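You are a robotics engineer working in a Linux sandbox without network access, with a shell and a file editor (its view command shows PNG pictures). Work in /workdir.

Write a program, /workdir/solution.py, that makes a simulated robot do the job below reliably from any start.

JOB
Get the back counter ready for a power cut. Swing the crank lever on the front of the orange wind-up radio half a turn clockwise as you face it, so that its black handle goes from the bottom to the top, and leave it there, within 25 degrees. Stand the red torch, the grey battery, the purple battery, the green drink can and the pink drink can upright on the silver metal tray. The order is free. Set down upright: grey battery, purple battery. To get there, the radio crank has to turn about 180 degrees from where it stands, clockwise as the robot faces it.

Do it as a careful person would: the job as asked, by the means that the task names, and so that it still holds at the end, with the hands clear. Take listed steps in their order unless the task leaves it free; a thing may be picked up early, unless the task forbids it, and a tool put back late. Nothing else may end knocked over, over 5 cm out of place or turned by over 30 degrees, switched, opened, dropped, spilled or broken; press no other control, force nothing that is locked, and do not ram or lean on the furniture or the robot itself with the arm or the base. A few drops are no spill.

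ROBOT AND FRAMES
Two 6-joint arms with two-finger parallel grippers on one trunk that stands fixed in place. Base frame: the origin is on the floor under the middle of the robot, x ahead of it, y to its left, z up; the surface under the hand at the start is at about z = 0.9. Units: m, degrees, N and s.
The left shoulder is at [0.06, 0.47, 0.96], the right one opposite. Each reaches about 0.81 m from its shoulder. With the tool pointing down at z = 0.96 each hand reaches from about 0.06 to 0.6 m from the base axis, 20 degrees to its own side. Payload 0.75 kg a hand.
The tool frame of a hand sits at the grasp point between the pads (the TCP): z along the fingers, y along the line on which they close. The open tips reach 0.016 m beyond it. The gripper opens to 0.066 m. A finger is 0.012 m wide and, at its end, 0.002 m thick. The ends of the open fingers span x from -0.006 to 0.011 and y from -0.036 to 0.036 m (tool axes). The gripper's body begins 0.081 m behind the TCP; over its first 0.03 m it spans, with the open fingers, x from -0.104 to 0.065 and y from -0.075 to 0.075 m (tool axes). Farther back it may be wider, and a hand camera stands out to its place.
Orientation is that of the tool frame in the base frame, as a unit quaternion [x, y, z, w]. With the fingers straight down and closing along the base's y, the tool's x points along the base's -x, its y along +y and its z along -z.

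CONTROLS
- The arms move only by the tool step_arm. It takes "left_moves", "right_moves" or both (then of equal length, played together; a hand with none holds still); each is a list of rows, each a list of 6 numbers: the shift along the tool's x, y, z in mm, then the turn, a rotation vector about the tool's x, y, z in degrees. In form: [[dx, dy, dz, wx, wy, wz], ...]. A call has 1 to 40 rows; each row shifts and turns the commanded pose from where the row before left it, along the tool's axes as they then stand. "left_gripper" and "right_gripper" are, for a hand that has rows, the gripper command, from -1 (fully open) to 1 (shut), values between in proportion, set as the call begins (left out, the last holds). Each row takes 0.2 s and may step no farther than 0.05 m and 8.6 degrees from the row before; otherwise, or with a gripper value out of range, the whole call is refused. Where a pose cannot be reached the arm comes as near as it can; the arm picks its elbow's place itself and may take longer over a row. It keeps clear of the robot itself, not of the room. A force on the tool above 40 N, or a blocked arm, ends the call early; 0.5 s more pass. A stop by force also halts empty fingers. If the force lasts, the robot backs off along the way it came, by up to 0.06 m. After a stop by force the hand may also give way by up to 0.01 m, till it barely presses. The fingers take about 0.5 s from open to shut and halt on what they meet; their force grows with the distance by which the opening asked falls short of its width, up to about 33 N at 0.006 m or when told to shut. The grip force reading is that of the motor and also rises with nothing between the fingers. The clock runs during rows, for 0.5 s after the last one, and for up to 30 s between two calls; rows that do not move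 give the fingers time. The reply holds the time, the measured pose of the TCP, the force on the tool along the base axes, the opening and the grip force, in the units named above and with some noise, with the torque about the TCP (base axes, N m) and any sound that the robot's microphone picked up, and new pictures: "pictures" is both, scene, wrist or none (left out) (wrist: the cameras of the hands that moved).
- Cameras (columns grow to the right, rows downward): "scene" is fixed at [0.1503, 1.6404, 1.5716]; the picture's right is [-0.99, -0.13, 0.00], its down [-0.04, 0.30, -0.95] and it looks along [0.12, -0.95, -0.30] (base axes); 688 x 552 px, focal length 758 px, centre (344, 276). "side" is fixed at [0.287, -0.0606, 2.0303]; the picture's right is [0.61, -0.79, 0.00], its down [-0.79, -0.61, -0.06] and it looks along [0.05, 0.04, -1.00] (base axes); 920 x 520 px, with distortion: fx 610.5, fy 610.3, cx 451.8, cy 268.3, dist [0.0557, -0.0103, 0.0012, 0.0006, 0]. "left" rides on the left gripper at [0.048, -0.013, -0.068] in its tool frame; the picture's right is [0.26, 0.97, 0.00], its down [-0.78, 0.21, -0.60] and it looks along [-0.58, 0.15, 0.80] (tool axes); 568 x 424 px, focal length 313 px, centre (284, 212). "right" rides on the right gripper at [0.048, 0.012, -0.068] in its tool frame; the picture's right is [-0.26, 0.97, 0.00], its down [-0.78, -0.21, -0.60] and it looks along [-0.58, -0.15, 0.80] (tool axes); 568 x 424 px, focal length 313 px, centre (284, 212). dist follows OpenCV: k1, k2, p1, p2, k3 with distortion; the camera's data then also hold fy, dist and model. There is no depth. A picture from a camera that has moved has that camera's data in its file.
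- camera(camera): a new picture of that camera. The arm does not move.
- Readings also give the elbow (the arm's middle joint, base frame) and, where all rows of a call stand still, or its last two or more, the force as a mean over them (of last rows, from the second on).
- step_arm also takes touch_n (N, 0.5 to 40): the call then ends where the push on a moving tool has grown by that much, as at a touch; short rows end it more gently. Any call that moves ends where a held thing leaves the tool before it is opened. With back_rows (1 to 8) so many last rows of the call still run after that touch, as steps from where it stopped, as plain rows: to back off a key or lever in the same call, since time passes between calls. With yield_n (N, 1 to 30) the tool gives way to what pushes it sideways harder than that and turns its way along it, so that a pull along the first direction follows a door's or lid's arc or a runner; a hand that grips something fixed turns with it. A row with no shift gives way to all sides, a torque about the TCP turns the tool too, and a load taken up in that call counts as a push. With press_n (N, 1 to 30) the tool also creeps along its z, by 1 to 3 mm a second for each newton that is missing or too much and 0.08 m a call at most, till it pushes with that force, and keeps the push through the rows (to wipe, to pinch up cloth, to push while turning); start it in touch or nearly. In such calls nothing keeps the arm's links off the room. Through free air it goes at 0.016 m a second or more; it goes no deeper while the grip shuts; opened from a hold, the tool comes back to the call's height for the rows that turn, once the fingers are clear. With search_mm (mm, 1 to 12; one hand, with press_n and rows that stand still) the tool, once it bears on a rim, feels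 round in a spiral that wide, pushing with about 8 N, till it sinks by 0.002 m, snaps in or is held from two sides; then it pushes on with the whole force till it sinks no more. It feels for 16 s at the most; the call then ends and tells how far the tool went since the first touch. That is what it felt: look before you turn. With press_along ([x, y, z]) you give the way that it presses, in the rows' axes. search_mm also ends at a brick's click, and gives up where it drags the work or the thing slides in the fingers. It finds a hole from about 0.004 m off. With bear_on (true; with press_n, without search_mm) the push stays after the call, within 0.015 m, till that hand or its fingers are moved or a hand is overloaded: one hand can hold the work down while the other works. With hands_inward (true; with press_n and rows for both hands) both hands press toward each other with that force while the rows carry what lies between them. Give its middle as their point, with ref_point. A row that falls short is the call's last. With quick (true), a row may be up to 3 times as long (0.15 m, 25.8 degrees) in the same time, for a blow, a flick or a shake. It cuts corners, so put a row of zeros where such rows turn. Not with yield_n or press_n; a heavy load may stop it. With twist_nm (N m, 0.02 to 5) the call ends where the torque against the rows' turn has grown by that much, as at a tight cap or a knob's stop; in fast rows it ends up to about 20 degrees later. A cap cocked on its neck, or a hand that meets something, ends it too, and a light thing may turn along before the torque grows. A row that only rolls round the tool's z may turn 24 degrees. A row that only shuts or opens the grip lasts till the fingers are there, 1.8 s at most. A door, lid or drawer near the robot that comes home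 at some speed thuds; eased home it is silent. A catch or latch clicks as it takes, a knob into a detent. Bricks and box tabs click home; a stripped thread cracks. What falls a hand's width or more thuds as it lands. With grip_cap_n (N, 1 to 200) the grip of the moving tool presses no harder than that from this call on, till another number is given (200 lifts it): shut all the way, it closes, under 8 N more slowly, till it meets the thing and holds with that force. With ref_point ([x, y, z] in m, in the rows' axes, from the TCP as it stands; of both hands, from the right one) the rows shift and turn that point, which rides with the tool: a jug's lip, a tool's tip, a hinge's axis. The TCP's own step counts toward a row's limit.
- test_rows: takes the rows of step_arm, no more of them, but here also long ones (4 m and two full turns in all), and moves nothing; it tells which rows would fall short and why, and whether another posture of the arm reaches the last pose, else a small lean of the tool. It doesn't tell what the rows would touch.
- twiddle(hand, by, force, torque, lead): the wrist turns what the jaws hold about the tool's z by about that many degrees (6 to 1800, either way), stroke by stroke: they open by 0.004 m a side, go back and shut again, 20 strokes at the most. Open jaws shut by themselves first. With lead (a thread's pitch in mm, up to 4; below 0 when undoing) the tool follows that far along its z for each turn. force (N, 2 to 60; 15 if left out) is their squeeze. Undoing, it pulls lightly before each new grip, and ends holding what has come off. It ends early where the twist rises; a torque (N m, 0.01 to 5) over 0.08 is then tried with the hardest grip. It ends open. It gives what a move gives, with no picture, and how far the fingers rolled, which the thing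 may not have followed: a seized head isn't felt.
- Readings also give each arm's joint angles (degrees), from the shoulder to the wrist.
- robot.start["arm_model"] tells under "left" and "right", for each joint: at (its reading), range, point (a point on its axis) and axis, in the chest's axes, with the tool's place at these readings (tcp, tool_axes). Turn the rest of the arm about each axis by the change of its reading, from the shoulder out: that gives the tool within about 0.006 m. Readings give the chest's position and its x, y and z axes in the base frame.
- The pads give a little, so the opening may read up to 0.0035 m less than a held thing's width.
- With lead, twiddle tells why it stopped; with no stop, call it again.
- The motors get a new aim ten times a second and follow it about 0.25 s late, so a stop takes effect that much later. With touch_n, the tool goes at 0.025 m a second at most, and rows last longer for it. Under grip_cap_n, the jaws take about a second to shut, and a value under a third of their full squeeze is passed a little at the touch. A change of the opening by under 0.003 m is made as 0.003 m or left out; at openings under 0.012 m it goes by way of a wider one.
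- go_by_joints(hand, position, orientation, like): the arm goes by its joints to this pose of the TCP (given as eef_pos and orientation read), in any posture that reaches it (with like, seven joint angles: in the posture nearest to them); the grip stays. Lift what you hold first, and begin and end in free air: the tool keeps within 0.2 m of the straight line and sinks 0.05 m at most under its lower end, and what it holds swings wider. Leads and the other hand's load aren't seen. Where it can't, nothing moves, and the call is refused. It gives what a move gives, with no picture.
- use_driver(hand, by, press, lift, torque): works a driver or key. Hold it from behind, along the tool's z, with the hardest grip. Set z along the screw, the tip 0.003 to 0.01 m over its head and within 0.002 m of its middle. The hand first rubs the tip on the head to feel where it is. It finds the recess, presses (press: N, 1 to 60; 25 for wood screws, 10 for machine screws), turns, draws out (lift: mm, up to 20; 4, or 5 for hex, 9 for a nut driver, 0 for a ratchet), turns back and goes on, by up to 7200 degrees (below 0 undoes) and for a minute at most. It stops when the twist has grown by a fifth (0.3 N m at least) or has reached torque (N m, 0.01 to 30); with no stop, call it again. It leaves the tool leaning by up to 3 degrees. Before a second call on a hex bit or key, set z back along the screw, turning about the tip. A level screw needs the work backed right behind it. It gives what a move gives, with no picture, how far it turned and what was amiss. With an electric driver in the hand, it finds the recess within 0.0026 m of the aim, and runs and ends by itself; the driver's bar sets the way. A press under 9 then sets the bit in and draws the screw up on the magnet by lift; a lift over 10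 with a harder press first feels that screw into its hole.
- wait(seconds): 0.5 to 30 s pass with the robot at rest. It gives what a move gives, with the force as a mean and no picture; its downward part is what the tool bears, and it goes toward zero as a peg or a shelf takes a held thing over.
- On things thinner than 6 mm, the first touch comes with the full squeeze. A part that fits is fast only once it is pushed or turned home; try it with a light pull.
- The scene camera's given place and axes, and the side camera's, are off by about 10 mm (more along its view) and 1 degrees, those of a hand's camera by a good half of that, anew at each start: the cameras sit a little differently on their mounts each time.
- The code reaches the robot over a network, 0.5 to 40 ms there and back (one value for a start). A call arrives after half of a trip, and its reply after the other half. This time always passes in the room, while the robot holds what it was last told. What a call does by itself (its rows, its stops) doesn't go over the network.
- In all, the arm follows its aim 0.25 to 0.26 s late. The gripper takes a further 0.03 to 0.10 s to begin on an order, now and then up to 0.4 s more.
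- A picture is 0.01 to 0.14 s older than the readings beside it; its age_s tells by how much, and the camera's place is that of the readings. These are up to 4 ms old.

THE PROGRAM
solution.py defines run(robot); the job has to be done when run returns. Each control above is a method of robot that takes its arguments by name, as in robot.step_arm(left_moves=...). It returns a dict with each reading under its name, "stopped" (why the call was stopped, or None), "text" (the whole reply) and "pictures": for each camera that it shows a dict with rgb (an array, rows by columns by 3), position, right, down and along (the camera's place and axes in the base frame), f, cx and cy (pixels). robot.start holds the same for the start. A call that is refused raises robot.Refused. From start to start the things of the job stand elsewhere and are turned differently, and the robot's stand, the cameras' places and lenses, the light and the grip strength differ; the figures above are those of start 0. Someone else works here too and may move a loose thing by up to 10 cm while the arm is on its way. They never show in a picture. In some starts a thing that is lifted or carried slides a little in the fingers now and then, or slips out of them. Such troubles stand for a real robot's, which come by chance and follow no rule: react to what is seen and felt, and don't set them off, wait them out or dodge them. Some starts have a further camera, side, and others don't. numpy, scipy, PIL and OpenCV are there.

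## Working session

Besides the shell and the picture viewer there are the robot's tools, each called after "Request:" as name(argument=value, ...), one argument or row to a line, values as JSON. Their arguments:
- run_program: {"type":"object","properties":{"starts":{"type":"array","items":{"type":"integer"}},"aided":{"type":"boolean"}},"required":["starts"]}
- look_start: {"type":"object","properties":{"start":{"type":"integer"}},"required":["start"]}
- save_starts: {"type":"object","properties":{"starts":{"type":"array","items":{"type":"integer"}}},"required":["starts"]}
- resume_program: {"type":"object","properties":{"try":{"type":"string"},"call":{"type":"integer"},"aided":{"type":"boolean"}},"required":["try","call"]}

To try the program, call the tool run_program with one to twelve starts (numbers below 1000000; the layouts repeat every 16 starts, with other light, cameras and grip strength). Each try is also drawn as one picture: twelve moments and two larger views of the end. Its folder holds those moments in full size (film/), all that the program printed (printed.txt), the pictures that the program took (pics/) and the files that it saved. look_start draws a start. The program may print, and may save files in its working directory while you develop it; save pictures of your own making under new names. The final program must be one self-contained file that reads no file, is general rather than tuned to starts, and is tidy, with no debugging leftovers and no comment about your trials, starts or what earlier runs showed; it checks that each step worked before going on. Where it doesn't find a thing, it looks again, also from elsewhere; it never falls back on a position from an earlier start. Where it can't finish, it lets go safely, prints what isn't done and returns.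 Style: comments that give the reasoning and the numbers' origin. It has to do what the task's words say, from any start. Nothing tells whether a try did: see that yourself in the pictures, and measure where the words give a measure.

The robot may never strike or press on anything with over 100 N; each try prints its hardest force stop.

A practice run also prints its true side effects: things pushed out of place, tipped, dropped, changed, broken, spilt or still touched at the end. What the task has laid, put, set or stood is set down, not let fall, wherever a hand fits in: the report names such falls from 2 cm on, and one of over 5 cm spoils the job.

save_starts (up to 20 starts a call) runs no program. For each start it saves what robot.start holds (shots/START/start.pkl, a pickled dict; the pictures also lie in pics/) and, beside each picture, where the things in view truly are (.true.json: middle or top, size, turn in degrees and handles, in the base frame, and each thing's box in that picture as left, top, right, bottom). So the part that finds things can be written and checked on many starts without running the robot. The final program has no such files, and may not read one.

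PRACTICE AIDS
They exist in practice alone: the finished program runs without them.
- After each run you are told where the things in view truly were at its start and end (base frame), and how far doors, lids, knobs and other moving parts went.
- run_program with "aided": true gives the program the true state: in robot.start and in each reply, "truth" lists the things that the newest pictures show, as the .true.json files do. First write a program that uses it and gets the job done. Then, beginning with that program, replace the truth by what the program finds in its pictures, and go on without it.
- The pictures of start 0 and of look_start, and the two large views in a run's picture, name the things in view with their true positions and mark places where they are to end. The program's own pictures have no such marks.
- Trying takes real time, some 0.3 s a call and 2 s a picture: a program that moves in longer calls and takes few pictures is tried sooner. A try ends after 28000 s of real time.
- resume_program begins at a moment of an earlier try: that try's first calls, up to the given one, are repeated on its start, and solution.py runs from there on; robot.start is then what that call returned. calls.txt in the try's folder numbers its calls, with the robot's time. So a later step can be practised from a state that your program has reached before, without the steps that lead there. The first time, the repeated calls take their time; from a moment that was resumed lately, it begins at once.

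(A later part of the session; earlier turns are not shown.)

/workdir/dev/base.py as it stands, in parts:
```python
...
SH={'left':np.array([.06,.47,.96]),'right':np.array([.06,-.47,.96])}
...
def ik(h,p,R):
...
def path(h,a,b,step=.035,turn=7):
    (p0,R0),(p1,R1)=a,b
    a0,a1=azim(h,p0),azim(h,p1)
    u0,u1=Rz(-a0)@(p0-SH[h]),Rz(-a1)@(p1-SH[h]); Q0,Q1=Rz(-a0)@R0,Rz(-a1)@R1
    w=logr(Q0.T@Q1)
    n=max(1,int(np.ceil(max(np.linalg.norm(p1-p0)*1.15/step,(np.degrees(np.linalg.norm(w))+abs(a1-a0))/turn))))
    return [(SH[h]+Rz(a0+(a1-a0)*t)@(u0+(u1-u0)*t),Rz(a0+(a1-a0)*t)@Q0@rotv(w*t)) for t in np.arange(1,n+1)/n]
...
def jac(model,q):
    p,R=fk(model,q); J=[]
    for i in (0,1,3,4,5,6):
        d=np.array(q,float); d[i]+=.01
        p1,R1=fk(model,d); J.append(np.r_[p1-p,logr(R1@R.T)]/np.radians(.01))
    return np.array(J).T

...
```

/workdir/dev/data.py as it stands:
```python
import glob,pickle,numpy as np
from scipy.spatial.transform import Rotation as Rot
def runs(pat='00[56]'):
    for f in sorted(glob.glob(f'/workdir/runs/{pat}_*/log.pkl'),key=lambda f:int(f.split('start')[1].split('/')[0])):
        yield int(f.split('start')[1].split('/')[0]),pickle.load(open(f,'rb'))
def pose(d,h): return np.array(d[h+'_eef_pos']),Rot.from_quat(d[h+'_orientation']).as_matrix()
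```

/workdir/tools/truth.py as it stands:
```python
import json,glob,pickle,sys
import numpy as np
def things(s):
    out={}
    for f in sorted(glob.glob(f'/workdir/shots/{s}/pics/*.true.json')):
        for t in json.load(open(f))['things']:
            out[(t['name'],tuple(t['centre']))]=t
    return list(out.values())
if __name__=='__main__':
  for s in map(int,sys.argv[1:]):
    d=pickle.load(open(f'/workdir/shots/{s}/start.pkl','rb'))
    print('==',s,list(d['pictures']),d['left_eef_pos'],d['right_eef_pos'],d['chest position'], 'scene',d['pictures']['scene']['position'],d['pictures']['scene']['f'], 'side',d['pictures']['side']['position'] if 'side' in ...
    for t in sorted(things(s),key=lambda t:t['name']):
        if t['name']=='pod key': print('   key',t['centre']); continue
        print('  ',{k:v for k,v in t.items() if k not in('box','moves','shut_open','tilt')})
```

View /workdir/view/a.png

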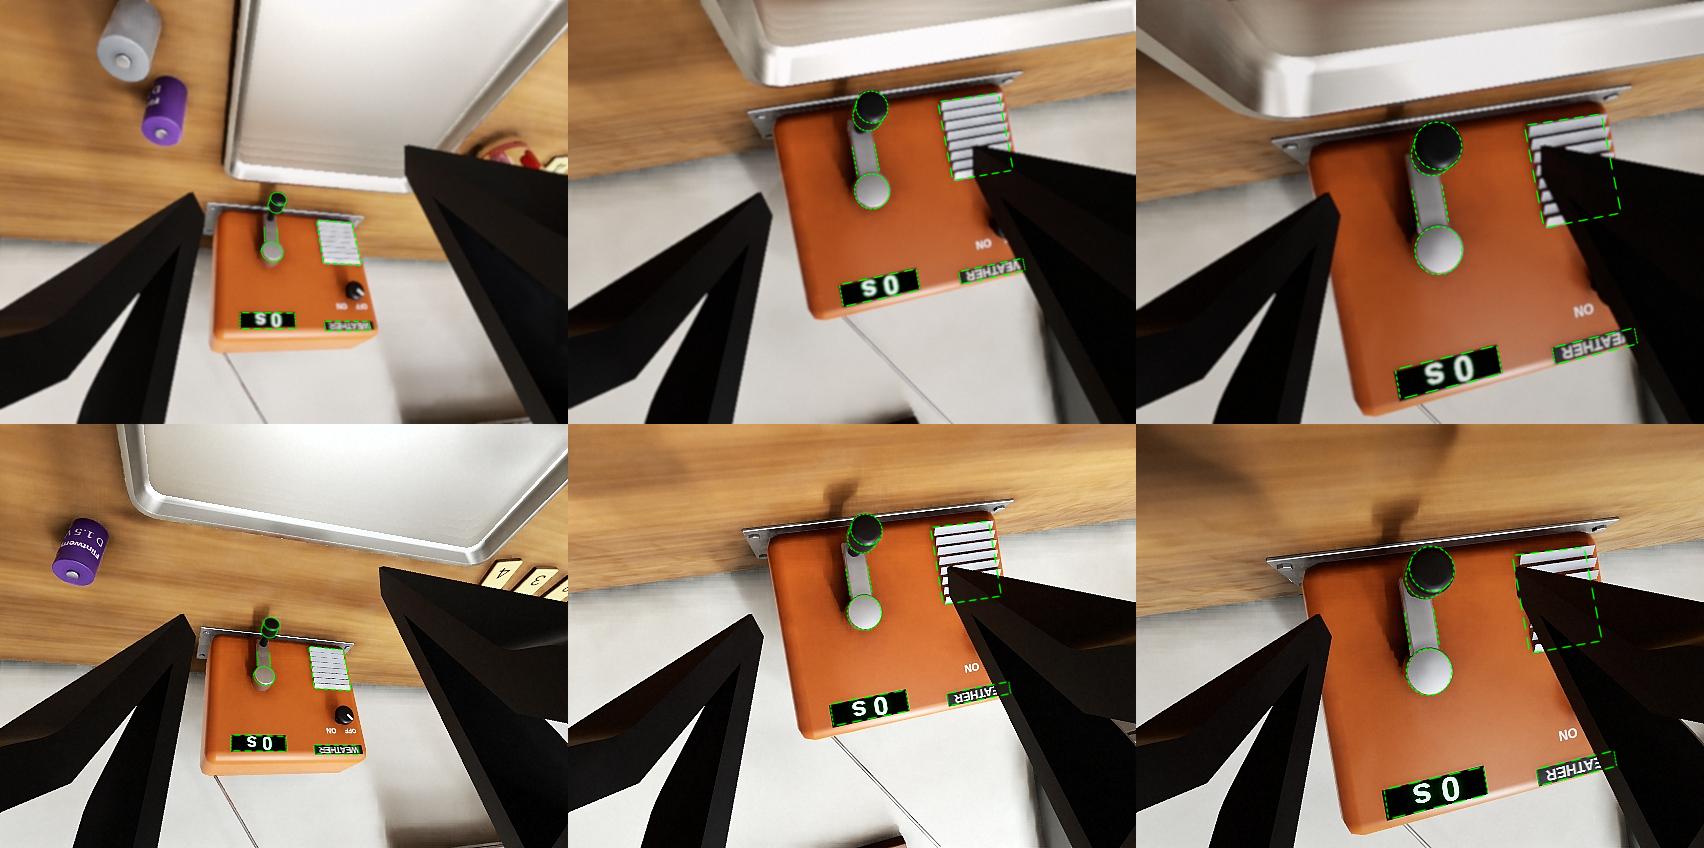

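```bash
cd /workdir && cat > dev/k2.py <<'EOF'
import sys; sys.path.insert(0,'/workdir/dev')
from data import *; from base import *
np.set_printoptions(precision=2,suppress=True,linewidth=200)
X=[];Y=[];S=[]
for s,log in list(runs('00[4567]')):
    am=log[0]['arm_model']
    for d in log[1:]:
        if 'left_eef_pos' not in d or d['stopped']: continue
        for h in d['pictures'] if d['pictures'] else []:
            if h not in SH: continue
            qc=ik(h,*d['cmd'][h]); qm=ik(h,*pose(d,h))
            if qc is None or qm is None: continue
            J=jac(am[h],qm); F=d.get(h+'_mean force',d[h+'_ft_force'])
            X.append(np.radians(qc-qm)[[0,1,3,4,5,6]]); Y.append(-J.T@np.r_[F,d[h+'_wrist_torque']]); S.append(s)
X=np.array(X);Y=np.array(Y); k=(abs(X)<.15).all(1); X,Y=X[k],Y[k]
for j in range(6):
    a=np.polyfit(X[:,j],Y[:,j],1); print(j,a,'corr',np.corrcoef(X[:,j],Y[:,j])[0,1].round(2),'lag deg',np.percentile(np.degrees(X[:,j]),[2,25,50,75,98]),'tau',np.percentile(Y[:,j],[2,25,50,75,98]))
print(am['left']['range'])
s,log=list(runs('004'))[0]
for d in log[1:]:
    if 'left_eef_pos' not in d: continue
    h='left'; qc=ik(h,*d['cmd'][h]); qm=ik(h,*pose(d,h))
    if qc is None: continue
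    J=jac(am[h],qm); F=d.get(h+'_mean force',d[h+'_ft_force'])
    print(d['tag'],(qc-qm)[[0,1,3,4,5,6]],-J.T@np.r_[F,d[h+'_wrist_torque']],F,d['stopped'])
EOF
python dev/k2.py; python - <<'EOF'
import sys; sys.path.insert(0,'/workdir/tools')
from truth import things
import pickle,glob
sys.path.insert(0,'/workdir/dev')
from data import *
for s,log in runs():
    T={}
    for d in log[::-1]:
        for t in d['truth']: T[t['name'],round(t['centre'][1],2)]=t
    print(s,[(k[0][-5:],*t['centre'][:2])+((t['yaw'],) if 'tray' in k[0] else ()) for k,t in sorted(T.items()) if k[0] in('radio crank','baking tray','torch','torch battery','drink can')])
EOF
```

```text
0 [-1.2   0.02] corr -0.04 lag deg [-1.02  0.06  0.46  1.05  2.89] tau [-0.67 -0.25 -0.07  0.3   1.06]
1 [59.4  -0.33] corr 0.44 lag deg [-1.29 -0.01  0.44  0.8   1.5 ] tau [-2.26 -1.23 -0.08  1.44  2.87]
2 [258.23   1.34] corr 0.69 lag deg [-1.34 -0.75 -0.32  0.    0.69] tau [-6.11 -3.17  0.62  2.55  5.04]
3 [ 0.36 -0.03] corr 0.03 lag deg [-3.21 -1.43 -0.75 -0.22  1.06] tau [-0.4  -0.16 -0.05  0.11  0.32]
4 [32.58 -0.19] corr 0.11 lag deg [-0.72 -0.26 -0.02  0.21  0.64] tau [-4.07 -1.51  0.21  0.71  3.04]
5 [ 0.23 -0.01] corr 0.07 lag deg [-1.09  0.05  0.61  1.23  2.95] tau [-0.12 -0.05 -0.    0.04  0.11]
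[[-175.0, 175.0], [-104.0, 70.0], [0.0, 0.0], [2.0, 178.0], [-175.0, 175.0], [-105.0, 126.0], [-175.0, 175.0]]
far [ 0.    0.31 -0.31 -0.05 -0.53  0.06] [ 0.97 -2.01 -5.14 -0.27 -4.2   0.01] [-11.94, 12.66, -8.24] None
mid [-0.07 -0.05  1.01 -0.5  -0.72  0.62] [-0.5   2.36  2.19  0.23  0.48 -0.02] [1.44, -2.62, 5.3] None
near [-0.19  0.26  0.01 -0.63 -0.6   0.57] [ 1.51 -0.67 -4.42 -0.67 -3.23 -0.06] [-12.96, 11.13, -1.16] None
near [-0.06  0.33 -0.25 -0.47 -0.41  0.36] [ 1.31 -0.75 -4.49 -0.51 -3.43  0.  ] [-14.63, 11.03, -0.75] None
at [-0.06  0.18  0.14 -0.58 -0.62  0.54] [ 1.75 -1.03 -4.84 -0.41 -3.74  0.04] [-17.04, 12.94, -0.82] None
grip [ 0.15  0.06  0.37 -0.71 -0.72  0.51] [ 1.66  0.37 -3.1  -0.19 -3.03 -0.02] [-13.13, 10.17, 1.53] None
turn [-0.87 -1.51  1.26  0.17  0.5   0.05] [-4.2   1.56  7.93  0.63  5.44 -0.04] [26.27, -22.96, 1.95] None
turn [-1.   -2.69  0.95 -0.04  0.84  0.32] [-4.53 -3.09  5.77  0.22  5.72  0.12] [28.53, -23.25, -5.96] None
turn [-0.75 -3.45 -0.33 -0.15  0.88  0.3 ] [-2.19 -9.   -2.28 -0.76  1.88  0.17] [12.58, -9.89, -15.13] None
turn [ 0.27 -3.23 -1.59 -0.6  -0.42  0.17] [  1.41 -10.65  -8.9   -1.21  -2.93   0.13] [-8.03, 7.08, -17.8] None
turn [ 1.99 -0.62 -5.49  0.11  0.63 -0.3 ] [-1.6   5.69  6.29  0.7   2.91  0.  ] [11.1, -8.6, 10.5] stopped in row 5 (left hand): the force on the tool passed its limit at 40 N (the readings are from after the stop); the commanded pose is now the measured one
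1 [(' tray', 0.462, -0.105, 3.0), ('k can', 0.559, 0.103), ('k can', 0.393, 0.206), ('crank', 0.707, -0.16), ('torch', 0.362, -0.361), ('ttery', 0.499, -0.315), ('ttery', 0.56, -0.293)]
2 [(' tray', 0.408, -0.135, -87.0), ('k can', 0.363, 0.148), ('k can', 0.389, 0.263), ('crank', 0.707, -0.16), ('torch', 0.41, -0.465), ('ttery', 0.519, -0.614), ('ttery', 0.596, -0.366)]
3 [(' tray', 0.458, 0.031, 15.0), ('k can', 0.451, 0.289), ('k can', 0.386, 0.47), ('crank', 0.657, 0.09), ('torch', 0.35, -0.215), ('ttery', 0.412, -0.322), ('ttery', 0.571, -0.219)]
5 [(' tray', 0.443, -0.106, -68.0), ('k can', 0.445, 0.176), ('k can', 0.482, 0.272), ('crank', 0.657, -0.11), ('torch', 0.416, -0.398), ('ttery', 0.504, -0.434), ('ttery', 0.688, -0.394)]
6 [(' tray', 0.387, 0.072, -77.0), ('k can', 0.324, 0.351), ('k can', 0.375, 0.442), ('crank', 0.657, 0.09), ('torch', 0.285, -0.231), ('ttery', 0.436, -0.276), ('ttery', 0.562, -0.21)]
7 [(' tray', 0.554, 0.101, 91.0), ('k can', 0.551, 0.427), ('k can', 0.572, 0.522), ('crank', 0.707, 0.14), ('torch', 0.354, -0.107), ('ttery', 0.442, -0.279), ('ttery', 0.554, -0.133)]
8 [(' tray', 0.484, -0.008, -5.0), ('k can', 0.42, 0.23), ('k can', 0.331, 0.406), ('crank', 0.707, 0.14), ('torch', 0.334, -0.369), ('ttery', 0.504, -0.3), ('ttery', 0.467, -0.229)]
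9 [(' tray', 0.453, -0.009, 162.0), ('k can', 0.479, 0.392), ('crank', 0.657, 0.04), ('torch', 0.442, -0.361), ('ttery', 0.54, -0.308), ('ttery', 0.464, -0.27)]
10 [(' tray', 0.506, -0.01, -107.0), ('k can', 0.452, 0.281), ('k can', 0.314, 0.366), ('crank', 0.657, 0.09), ('torch', 0.409, -0.344), ('ttery', 0.479, -0.378), ('ttery', 0.333, -0.348)]
11 [(' tray', 0.481, -0.014, 8.0), ('k can', 0.393, 0.243), ('k can', 0.361, 0.348), ('crank', 0.707, -0.06), ('torch', 0.474, -0.337), ('ttery', 0.504, -0.425), ('ttery', 0.547, -0.265)]
12 [(' tray', 0.487, 0.164, -178.0), ('k can', 0.457, 0.412), ('k can', 0.319, 0.419), ('crank', 0.657, 0.14), ('torch', 0.361, -0.21), ('ttery', 0.31, -0.302), ('ttery', 0.627, -0.199)]
13 [(' tray', 0.486, 0.162, 19.0), ('k can', 0.414, 0.413), ('k can', 0.358, 0.552), ('crank', 0.707, 0.09), ('torch', 0.511, -0.193), ('ttery', 0.55, -0.272), ('ttery', 0.59, -0.151)]
14 [(' tray', 0.44, 0.099, 149.0), ('k can', 0.547, 0.45), ('k can', 0.37, 0.519), ('crank', 0.657, 0.14), ('torch', 0.411, -0.17), ('ttery', 0.566, -0.308), ('ttery', 0.483, -0.176)]
15 [(' tray', 0.477, -0.062, -12.0), ('k can', 0.474, 0.19), ('k can', 0.447, 0.311), ('crank', 0.707, -0.16), ('torch', 0.419, -0.373), ('ttery', 0.517, -0.389), ('ttery', 0.624, -0.378)]
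16 [(' tray', 0.475, 0.037, 82.0), ('k can', 0.368, 0.303), ('k can', 0.364, 0.408), ('crank', 0.657, 0.09), ('torch', 0.38, -0.243), ('ttery', 0.308, -0.386), ('ttery', 0.503, -0.314)]
20 [(' tray', 0.479, 0.142, 102.0), ('k can', 0.433, 0.468), ('k can', 0.344, 0.523), ('crank', 0.657, 0.14), ('torch', 0.402, -0.143), ('ttery', 0.341, -0.252), ('ttery', 0.511, -0.242)]
```

```bash
cd /workdir; ls; ls src dev tools runs | head -100; cat src/10_geom.py src/20_view.py
```

```text
dev
pics
runs
shots
solution.py
src
start0
tools
view
dev:
base.py
colours.pkl
data.py
det0.pkl
det1.pkl
e1.py
e2.py
e3.py
e4.py
f1.py
f2.py
fing.pkl
fits.pkl
k1.py
k2.py
lib.py
mounts.pkl
mounts3.pkl
radio.pkl
t1.py
t10.py
t2.py
t3.py
t4.py
t5.py
t6.py
t7.py
t8.py
t9.py
t_ik.py
v1.py
v10.py
v2.py
v3.py
v4.py
v5.py
v6.py
v7.py
v8.py
v9.py
vis0.py
viz.py

runs:
003_start0
004_start4
005_start1
005_start2
005_start3
005_start5
006_start10
006_start11
006_start12
006_start13
006_start14
006_start15
006_start16
006_start20
006_start6
006_start7
006_start8
006_start9
007_start1
007_start2
007_start3

src:
10_geom.py
20_view.py
30_solids.py
40_fixtures.py

tools:
mont.py
show.py
truth.py
import cv2
import numpy as np
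from scipy.spatial.transform import Rotation

TOP = 0.9                       # height of the counter
UP = np.array([0.0, 0.0, 1.0])
HANDS = ("left", "right")
SHOULDER = {"left": np.array([0.06, 0.47, 0.96]), "right": np.array([0.06, -0.47, 0.96])}
INWARD = {"left": -1, "right": 1}   # sign of the azimuths that point toward the other arm
OPEN = 0.066                    # widest opening of a gripper
RNG = np.random.default_rng(0)


# ---------------------------------------------------------------- geometry

def unit(v):
    return v / (np.linalg.norm(v, axis=-1, keepdims=True) + 1e-12)


def turn(vector):
    """Rotation matrix of a rotation vector in radians."""
    return cv2.Rodrigues(np.asarray(vector, float).reshape(3))[0]


def turn_vector(matrix):
    return Rotation.from_matrix(matrix).as_rotvec()


def about_y(degrees):
    return turn([0, np.radians(degrees), 0])


def about_z(degrees):
    return turn([0, 0, np.radians(degrees)])


def tool_axes(azimuth, lean):
    """Fingers closing level and leaning from straight down toward an azimuth."""
    return about_z(azimuth) @ about_y(-lean) @ np.diag([-1.0, 1.0, -1.0])


def heading(vector):
    return np.degrees(np.arctan2(vector[1], vector[0]))


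def at_height(point, z):
    return np.array([point[0], point[1], z])


def level_distance(a, b):
    return float(np.hypot(a[0] - b[0], a[1] - b[1]))


def ramp(x, zero, one):
    return np.clip((x - zero) / (one - zero), 0, 1)


def maximise(score, start, spread, rounds, samples=192):
    """Cross-entropy search: (best value, best row) of a function that scores many rows at once."""
    mean, root = np.array(start, float), np.diag(spread)
    best = mean
    for _ in range(rounds):
        rows = mean + RNG.normal(size=(samples, len(mean))) @ root.T
        rows[0] = best
        values = score(rows)
        elite = rows[np.argsort(-values)[:samples // 8]]
        best, steps, mean = elite[0], elite - mean, elite.mean(0)
        root = np.linalg.cholesky(0.5 * steps.T @ steps / len(steps) + 0.25 * root @ root.T)
    return float(values.max()), best


# ---------------------------------------------------------------- pictures

DIRECTIONS = 12     # edge directions that are told apart


def log_colours(rgb, blur):
    """Log brightness, log red/green and log green/blue. The ratios hardly change with the light;
    the 14 keeps the grain of dark pixels out of them."""
    x = np.log(cv2.GaussianBlur(rgb.astype(np.float32), (0, 0), blur) + 14)
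    return x.mean(2), x[..., 0] - x[..., 1], x[..., 1] - x[..., 2]


def colour_maps(rgb):
    """How much each pixel is of each colour, 0 to 1. The limits lie between the ratios that the
    paints show: wood (0.3, 0.45), radio (0.63, 0.8), torch (1.25, 0.1), pink can (0.65, 0.15),
    purple cell (0.55, -0.7), bare metal and grey (0.05, 0.05)."""
    light, rg, gb = log_colours(rgb, 1.2)
    lit = ramp(light, 3.6, 4.0)
    grey = ramp(np.hypot(rg - 0.04, 1.3 * (gb - 0.04)), 0.3, 0.17) * lit
    return {
        "grey": grey,
        "dark grey": grey * ramp(light - np.percentile(light, 80), -0.15, -0.35),
        "red": ramp(rg, 0.7, 0.9) * ramp(gb, 0.65, 0.45),
        "pink": ramp(rg, 0.38, 0.5) * ramp(rg, 1.0, 0.85) * ramp(rg - gb, 0.03, 0.2) * ramp(gb, -0.3, -0.15),
        "green": ramp(0.35 * gb - rg, 0.0, 0.15) * ramp(gb, 0.1, 0.25),
        "purple": ramp(gb, -0.05, -0.3) * ramp(rg, 0.0, 0.15),
        "orange": ramp(rg, 0.42, 0.52) * ramp(gb, 0.52, 0.66),
        "blue": ramp(rg, -0.1, -0.25) * ramp(gb, -0.15, -0.3),
        "black": ramp(light, 4.4, 4.0) * ramp(np.hypot(rg, gb), 0.55, 0.35),
    }


def edge_maps(rgb):
    """One map for each direction, near 1 on the ridge of an edge that runs that way."""
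    x = cv2.GaussianBlur(rgb.astype(np.float32), (0, 0), 0.9)
    light = x.mean(2)
    layers = np.dstack([light, 1.5 * cv2.GaussianBlur(np.diff(x, axis=2), (0, 0), 0.9)])
    ambient = 8 * (cv2.GaussianBlur(light, (0, 0), 4)[..., None] + 14)     # 8 is Sobel's gain
    gx = cv2.Sobel(layers, cv2.CV_32F, 1, 0) / ambient
    gy = cv2.Sobel(layers, cv2.CV_32F, 0, 1) / ambient
    xx, yy, xy = (gx * gx).sum(2), (gy * gy).sum(2), (gx * gy).sum(2)
    energy = xx + yy + 1e-9
    # A slope of 3 % a pixel counts half: more than the wood's grain, less than any outline.
    ridge = (energy / cv2.dilate(energy, np.ones((3, 3), np.uint8))) ** 2 * energy / (energy + 0.03 ** 2)
    angles = np.arange(DIRECTIONS, dtype=np.float32) * np.float32(2 * np.pi / DIRECTIONS)
    return [ridge * np.clip(((xx - yy) * np.cos(a) + 2 * xy * np.sin(a)) / energy, 0, 1) ** 4 for a in angles]


def finger_outlines(width):
    """Corners of each finger as its hand's camera sees it (tool frame): the outer edge, the tip
    and the inner edge. Triangulated from pictures at several openings."""
    corners = np.array([[0.0147, 0.0206, -0.0285], [0.0055, 0.0015, 0.016],
                        [-0.0043, 0.0, 0.016], [-0.0195, 0.004, -0.0285]]) + [0, width / 2, 0]
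    return corners, corners * [1, -1, 1]


class View:
    """A picture of a hand's camera, made ready for matching models against it."""

    def __init__(self, picture, pose, width, mount):
        self.rgb, self.focal = picture["rgb"], picture["f"]
        self.centre = np.array([picture["cx"], picture["cy"]])
        self.axes = np.array([picture["right"], picture["down"], picture["along"]]).T
        self.tcp, self.tool = pose
        self.eye = np.array(picture["position"]) + self.tool @ mount
        self.colours = colour_maps(self.rgb)
        self.edges = {}
        free = np.zeros(self.rgb.shape[:2], np.uint8)
        free[1:-1, 1:-1] = 1
        for corners in finger_outlines(width):
            a, b, c, d = self.project(self.tcp + corners @ self.tool.T)
            cv2.fillPoly(free, [np.int32([b + 6 * (a - b), b, c, c + 6 * (d - c)])], 0)
        self.free = cv2.erode(free, np.ones((7, 7), np.uint8))

    def project(self, points):
        local = (points - self.eye) @ self.axes
        return local[..., :2] / np.maximum(local[..., 2:], 0.002) * self.focal + self.centre

    def index(self, pixels):
        rows, columns = self.free.shape
        return (np.clip(pixels[..., 1], 0, rows - 1).astype(int),
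                np.clip(pixels[..., 0], 0, columns - 1).astype(int))

    def edges_at(self, shrink, wide):
        """Edge maps of the picture made 2**shrink times smaller, with narrow or wide ridges."""
        if (shrink, wide) not in self.edges:
            maps = edge_maps(cv2.resize(self.rgb, None, fx=0.5 ** shrink, fy=0.5 ** shrink,
                                        interpolation=cv2.INTER_AREA))
            disc = cv2.getStructuringElement(cv2.MORPH_ELLIPSE, (5, 5))
            self.edges[shrink, False] = np.array([1.4 * cv2.GaussianBlur(m, (0, 0), 0.7) for m in maps])
            # Lettering is edge all over once widened, so half of the neighbourhood's mean is taken off.
            self.edges[shrink, True] = np.array([1.3 * cv2.GaussianBlur(m, (0, 0), 1.5) - 0.65 * cv2.blur(m, (19, 19))
                                                 for m in (cv2.dilate(m, disc) for m in maps)])
        return self.edges[shrink, wide]

    def edge_match(self, points, tangents, weights, shrink, wide):
        """(share of an outline that lies on edges, share of it that is in sight)."""
        pixels = self.project(points)
        along = self.project(points + 0.01 * tangents) - pixels
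        weights = weights * np.sqrt(np.hypot(along[..., 0], along[..., 1]))
        direction = np.round(np.arctan2(along[..., 0], -along[..., 1]) * DIRECTIONS / np.pi).astype(int)
        i, j = self.index(pixels)
        seen = weights * self.free[i, j] / (weights.sum(-1, keepdims=True) + 1e-9)
        found = self.edges_at(shrink, wide)[direction % DIRECTIONS, i >> shrink, j >> shrink]
        return (seen * found).sum(-1), seen.sum(-1)

    def colour_match(self, colour, points, weights=1.0):
        """(share of the points that show a colour, share of them that is in sight)."""
        i, j = self.index(self.project(points))
        weights = np.broadcast_to(weights, i.shape)
        seen = weights * self.free[i, j] / (weights.sum(-1, keepdims=True) + 1e-9)
        return (seen * self.colours[colour][i, j]).sum(-1), seen.sum(-1)


def fit_mount(pictures, pose):
    """How far the camera sits from its given place (tool frame), told by where the black fingers
    show. Several pictures are merged, so that the ground behind the fingers is bright all round."""
    merged = dict(pictures[-1], rgb=np.percentile([p["rgb"] for p in pictures], 75, axis=0))
    view = View(merged, pose, OPEN, np.zeros(3))
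    dark = (1 / (1 + (merged["rgb"].max(2) / 100) ** 6)).astype(np.float32)
    points, normals = [], []
    for side, (a, b, c, d) in zip((-1, 1), finger_outlines(OPEN)):
        for start, end, count in ((b + 0.6 * (a - b), b, 20), (b, c, 10), (c, c + 0.8 * (d - c), 20)):
            line = view.tcp + np.linspace(start, end, count) @ view.tool.T
            du, dv = unit(view.project(line[-1]) - view.project(line[0]))
            points += list(line)
            normals += [[side * dv, -side * du]] * count
    points, normals, mount = np.array(points), np.array(normals), np.zeros(3)
    for blur, spread in ((12, 0.006), (4, 0.002), (1.5, 0.0006)):
        soft = cv2.GaussianBlur(dark, (0, 0), blur)

        def contrast(mounts):
            pixels = view.project(points - (mounts @ view.tool.T)[:, None])
            return (soft[view.index(pixels - blur * normals)] - soft[view.index(pixels + blur * normals)]).mean(1)

        quality, mount = maximise(contrast, mount, [spread] * 3, 8)
    return quality, mount
```

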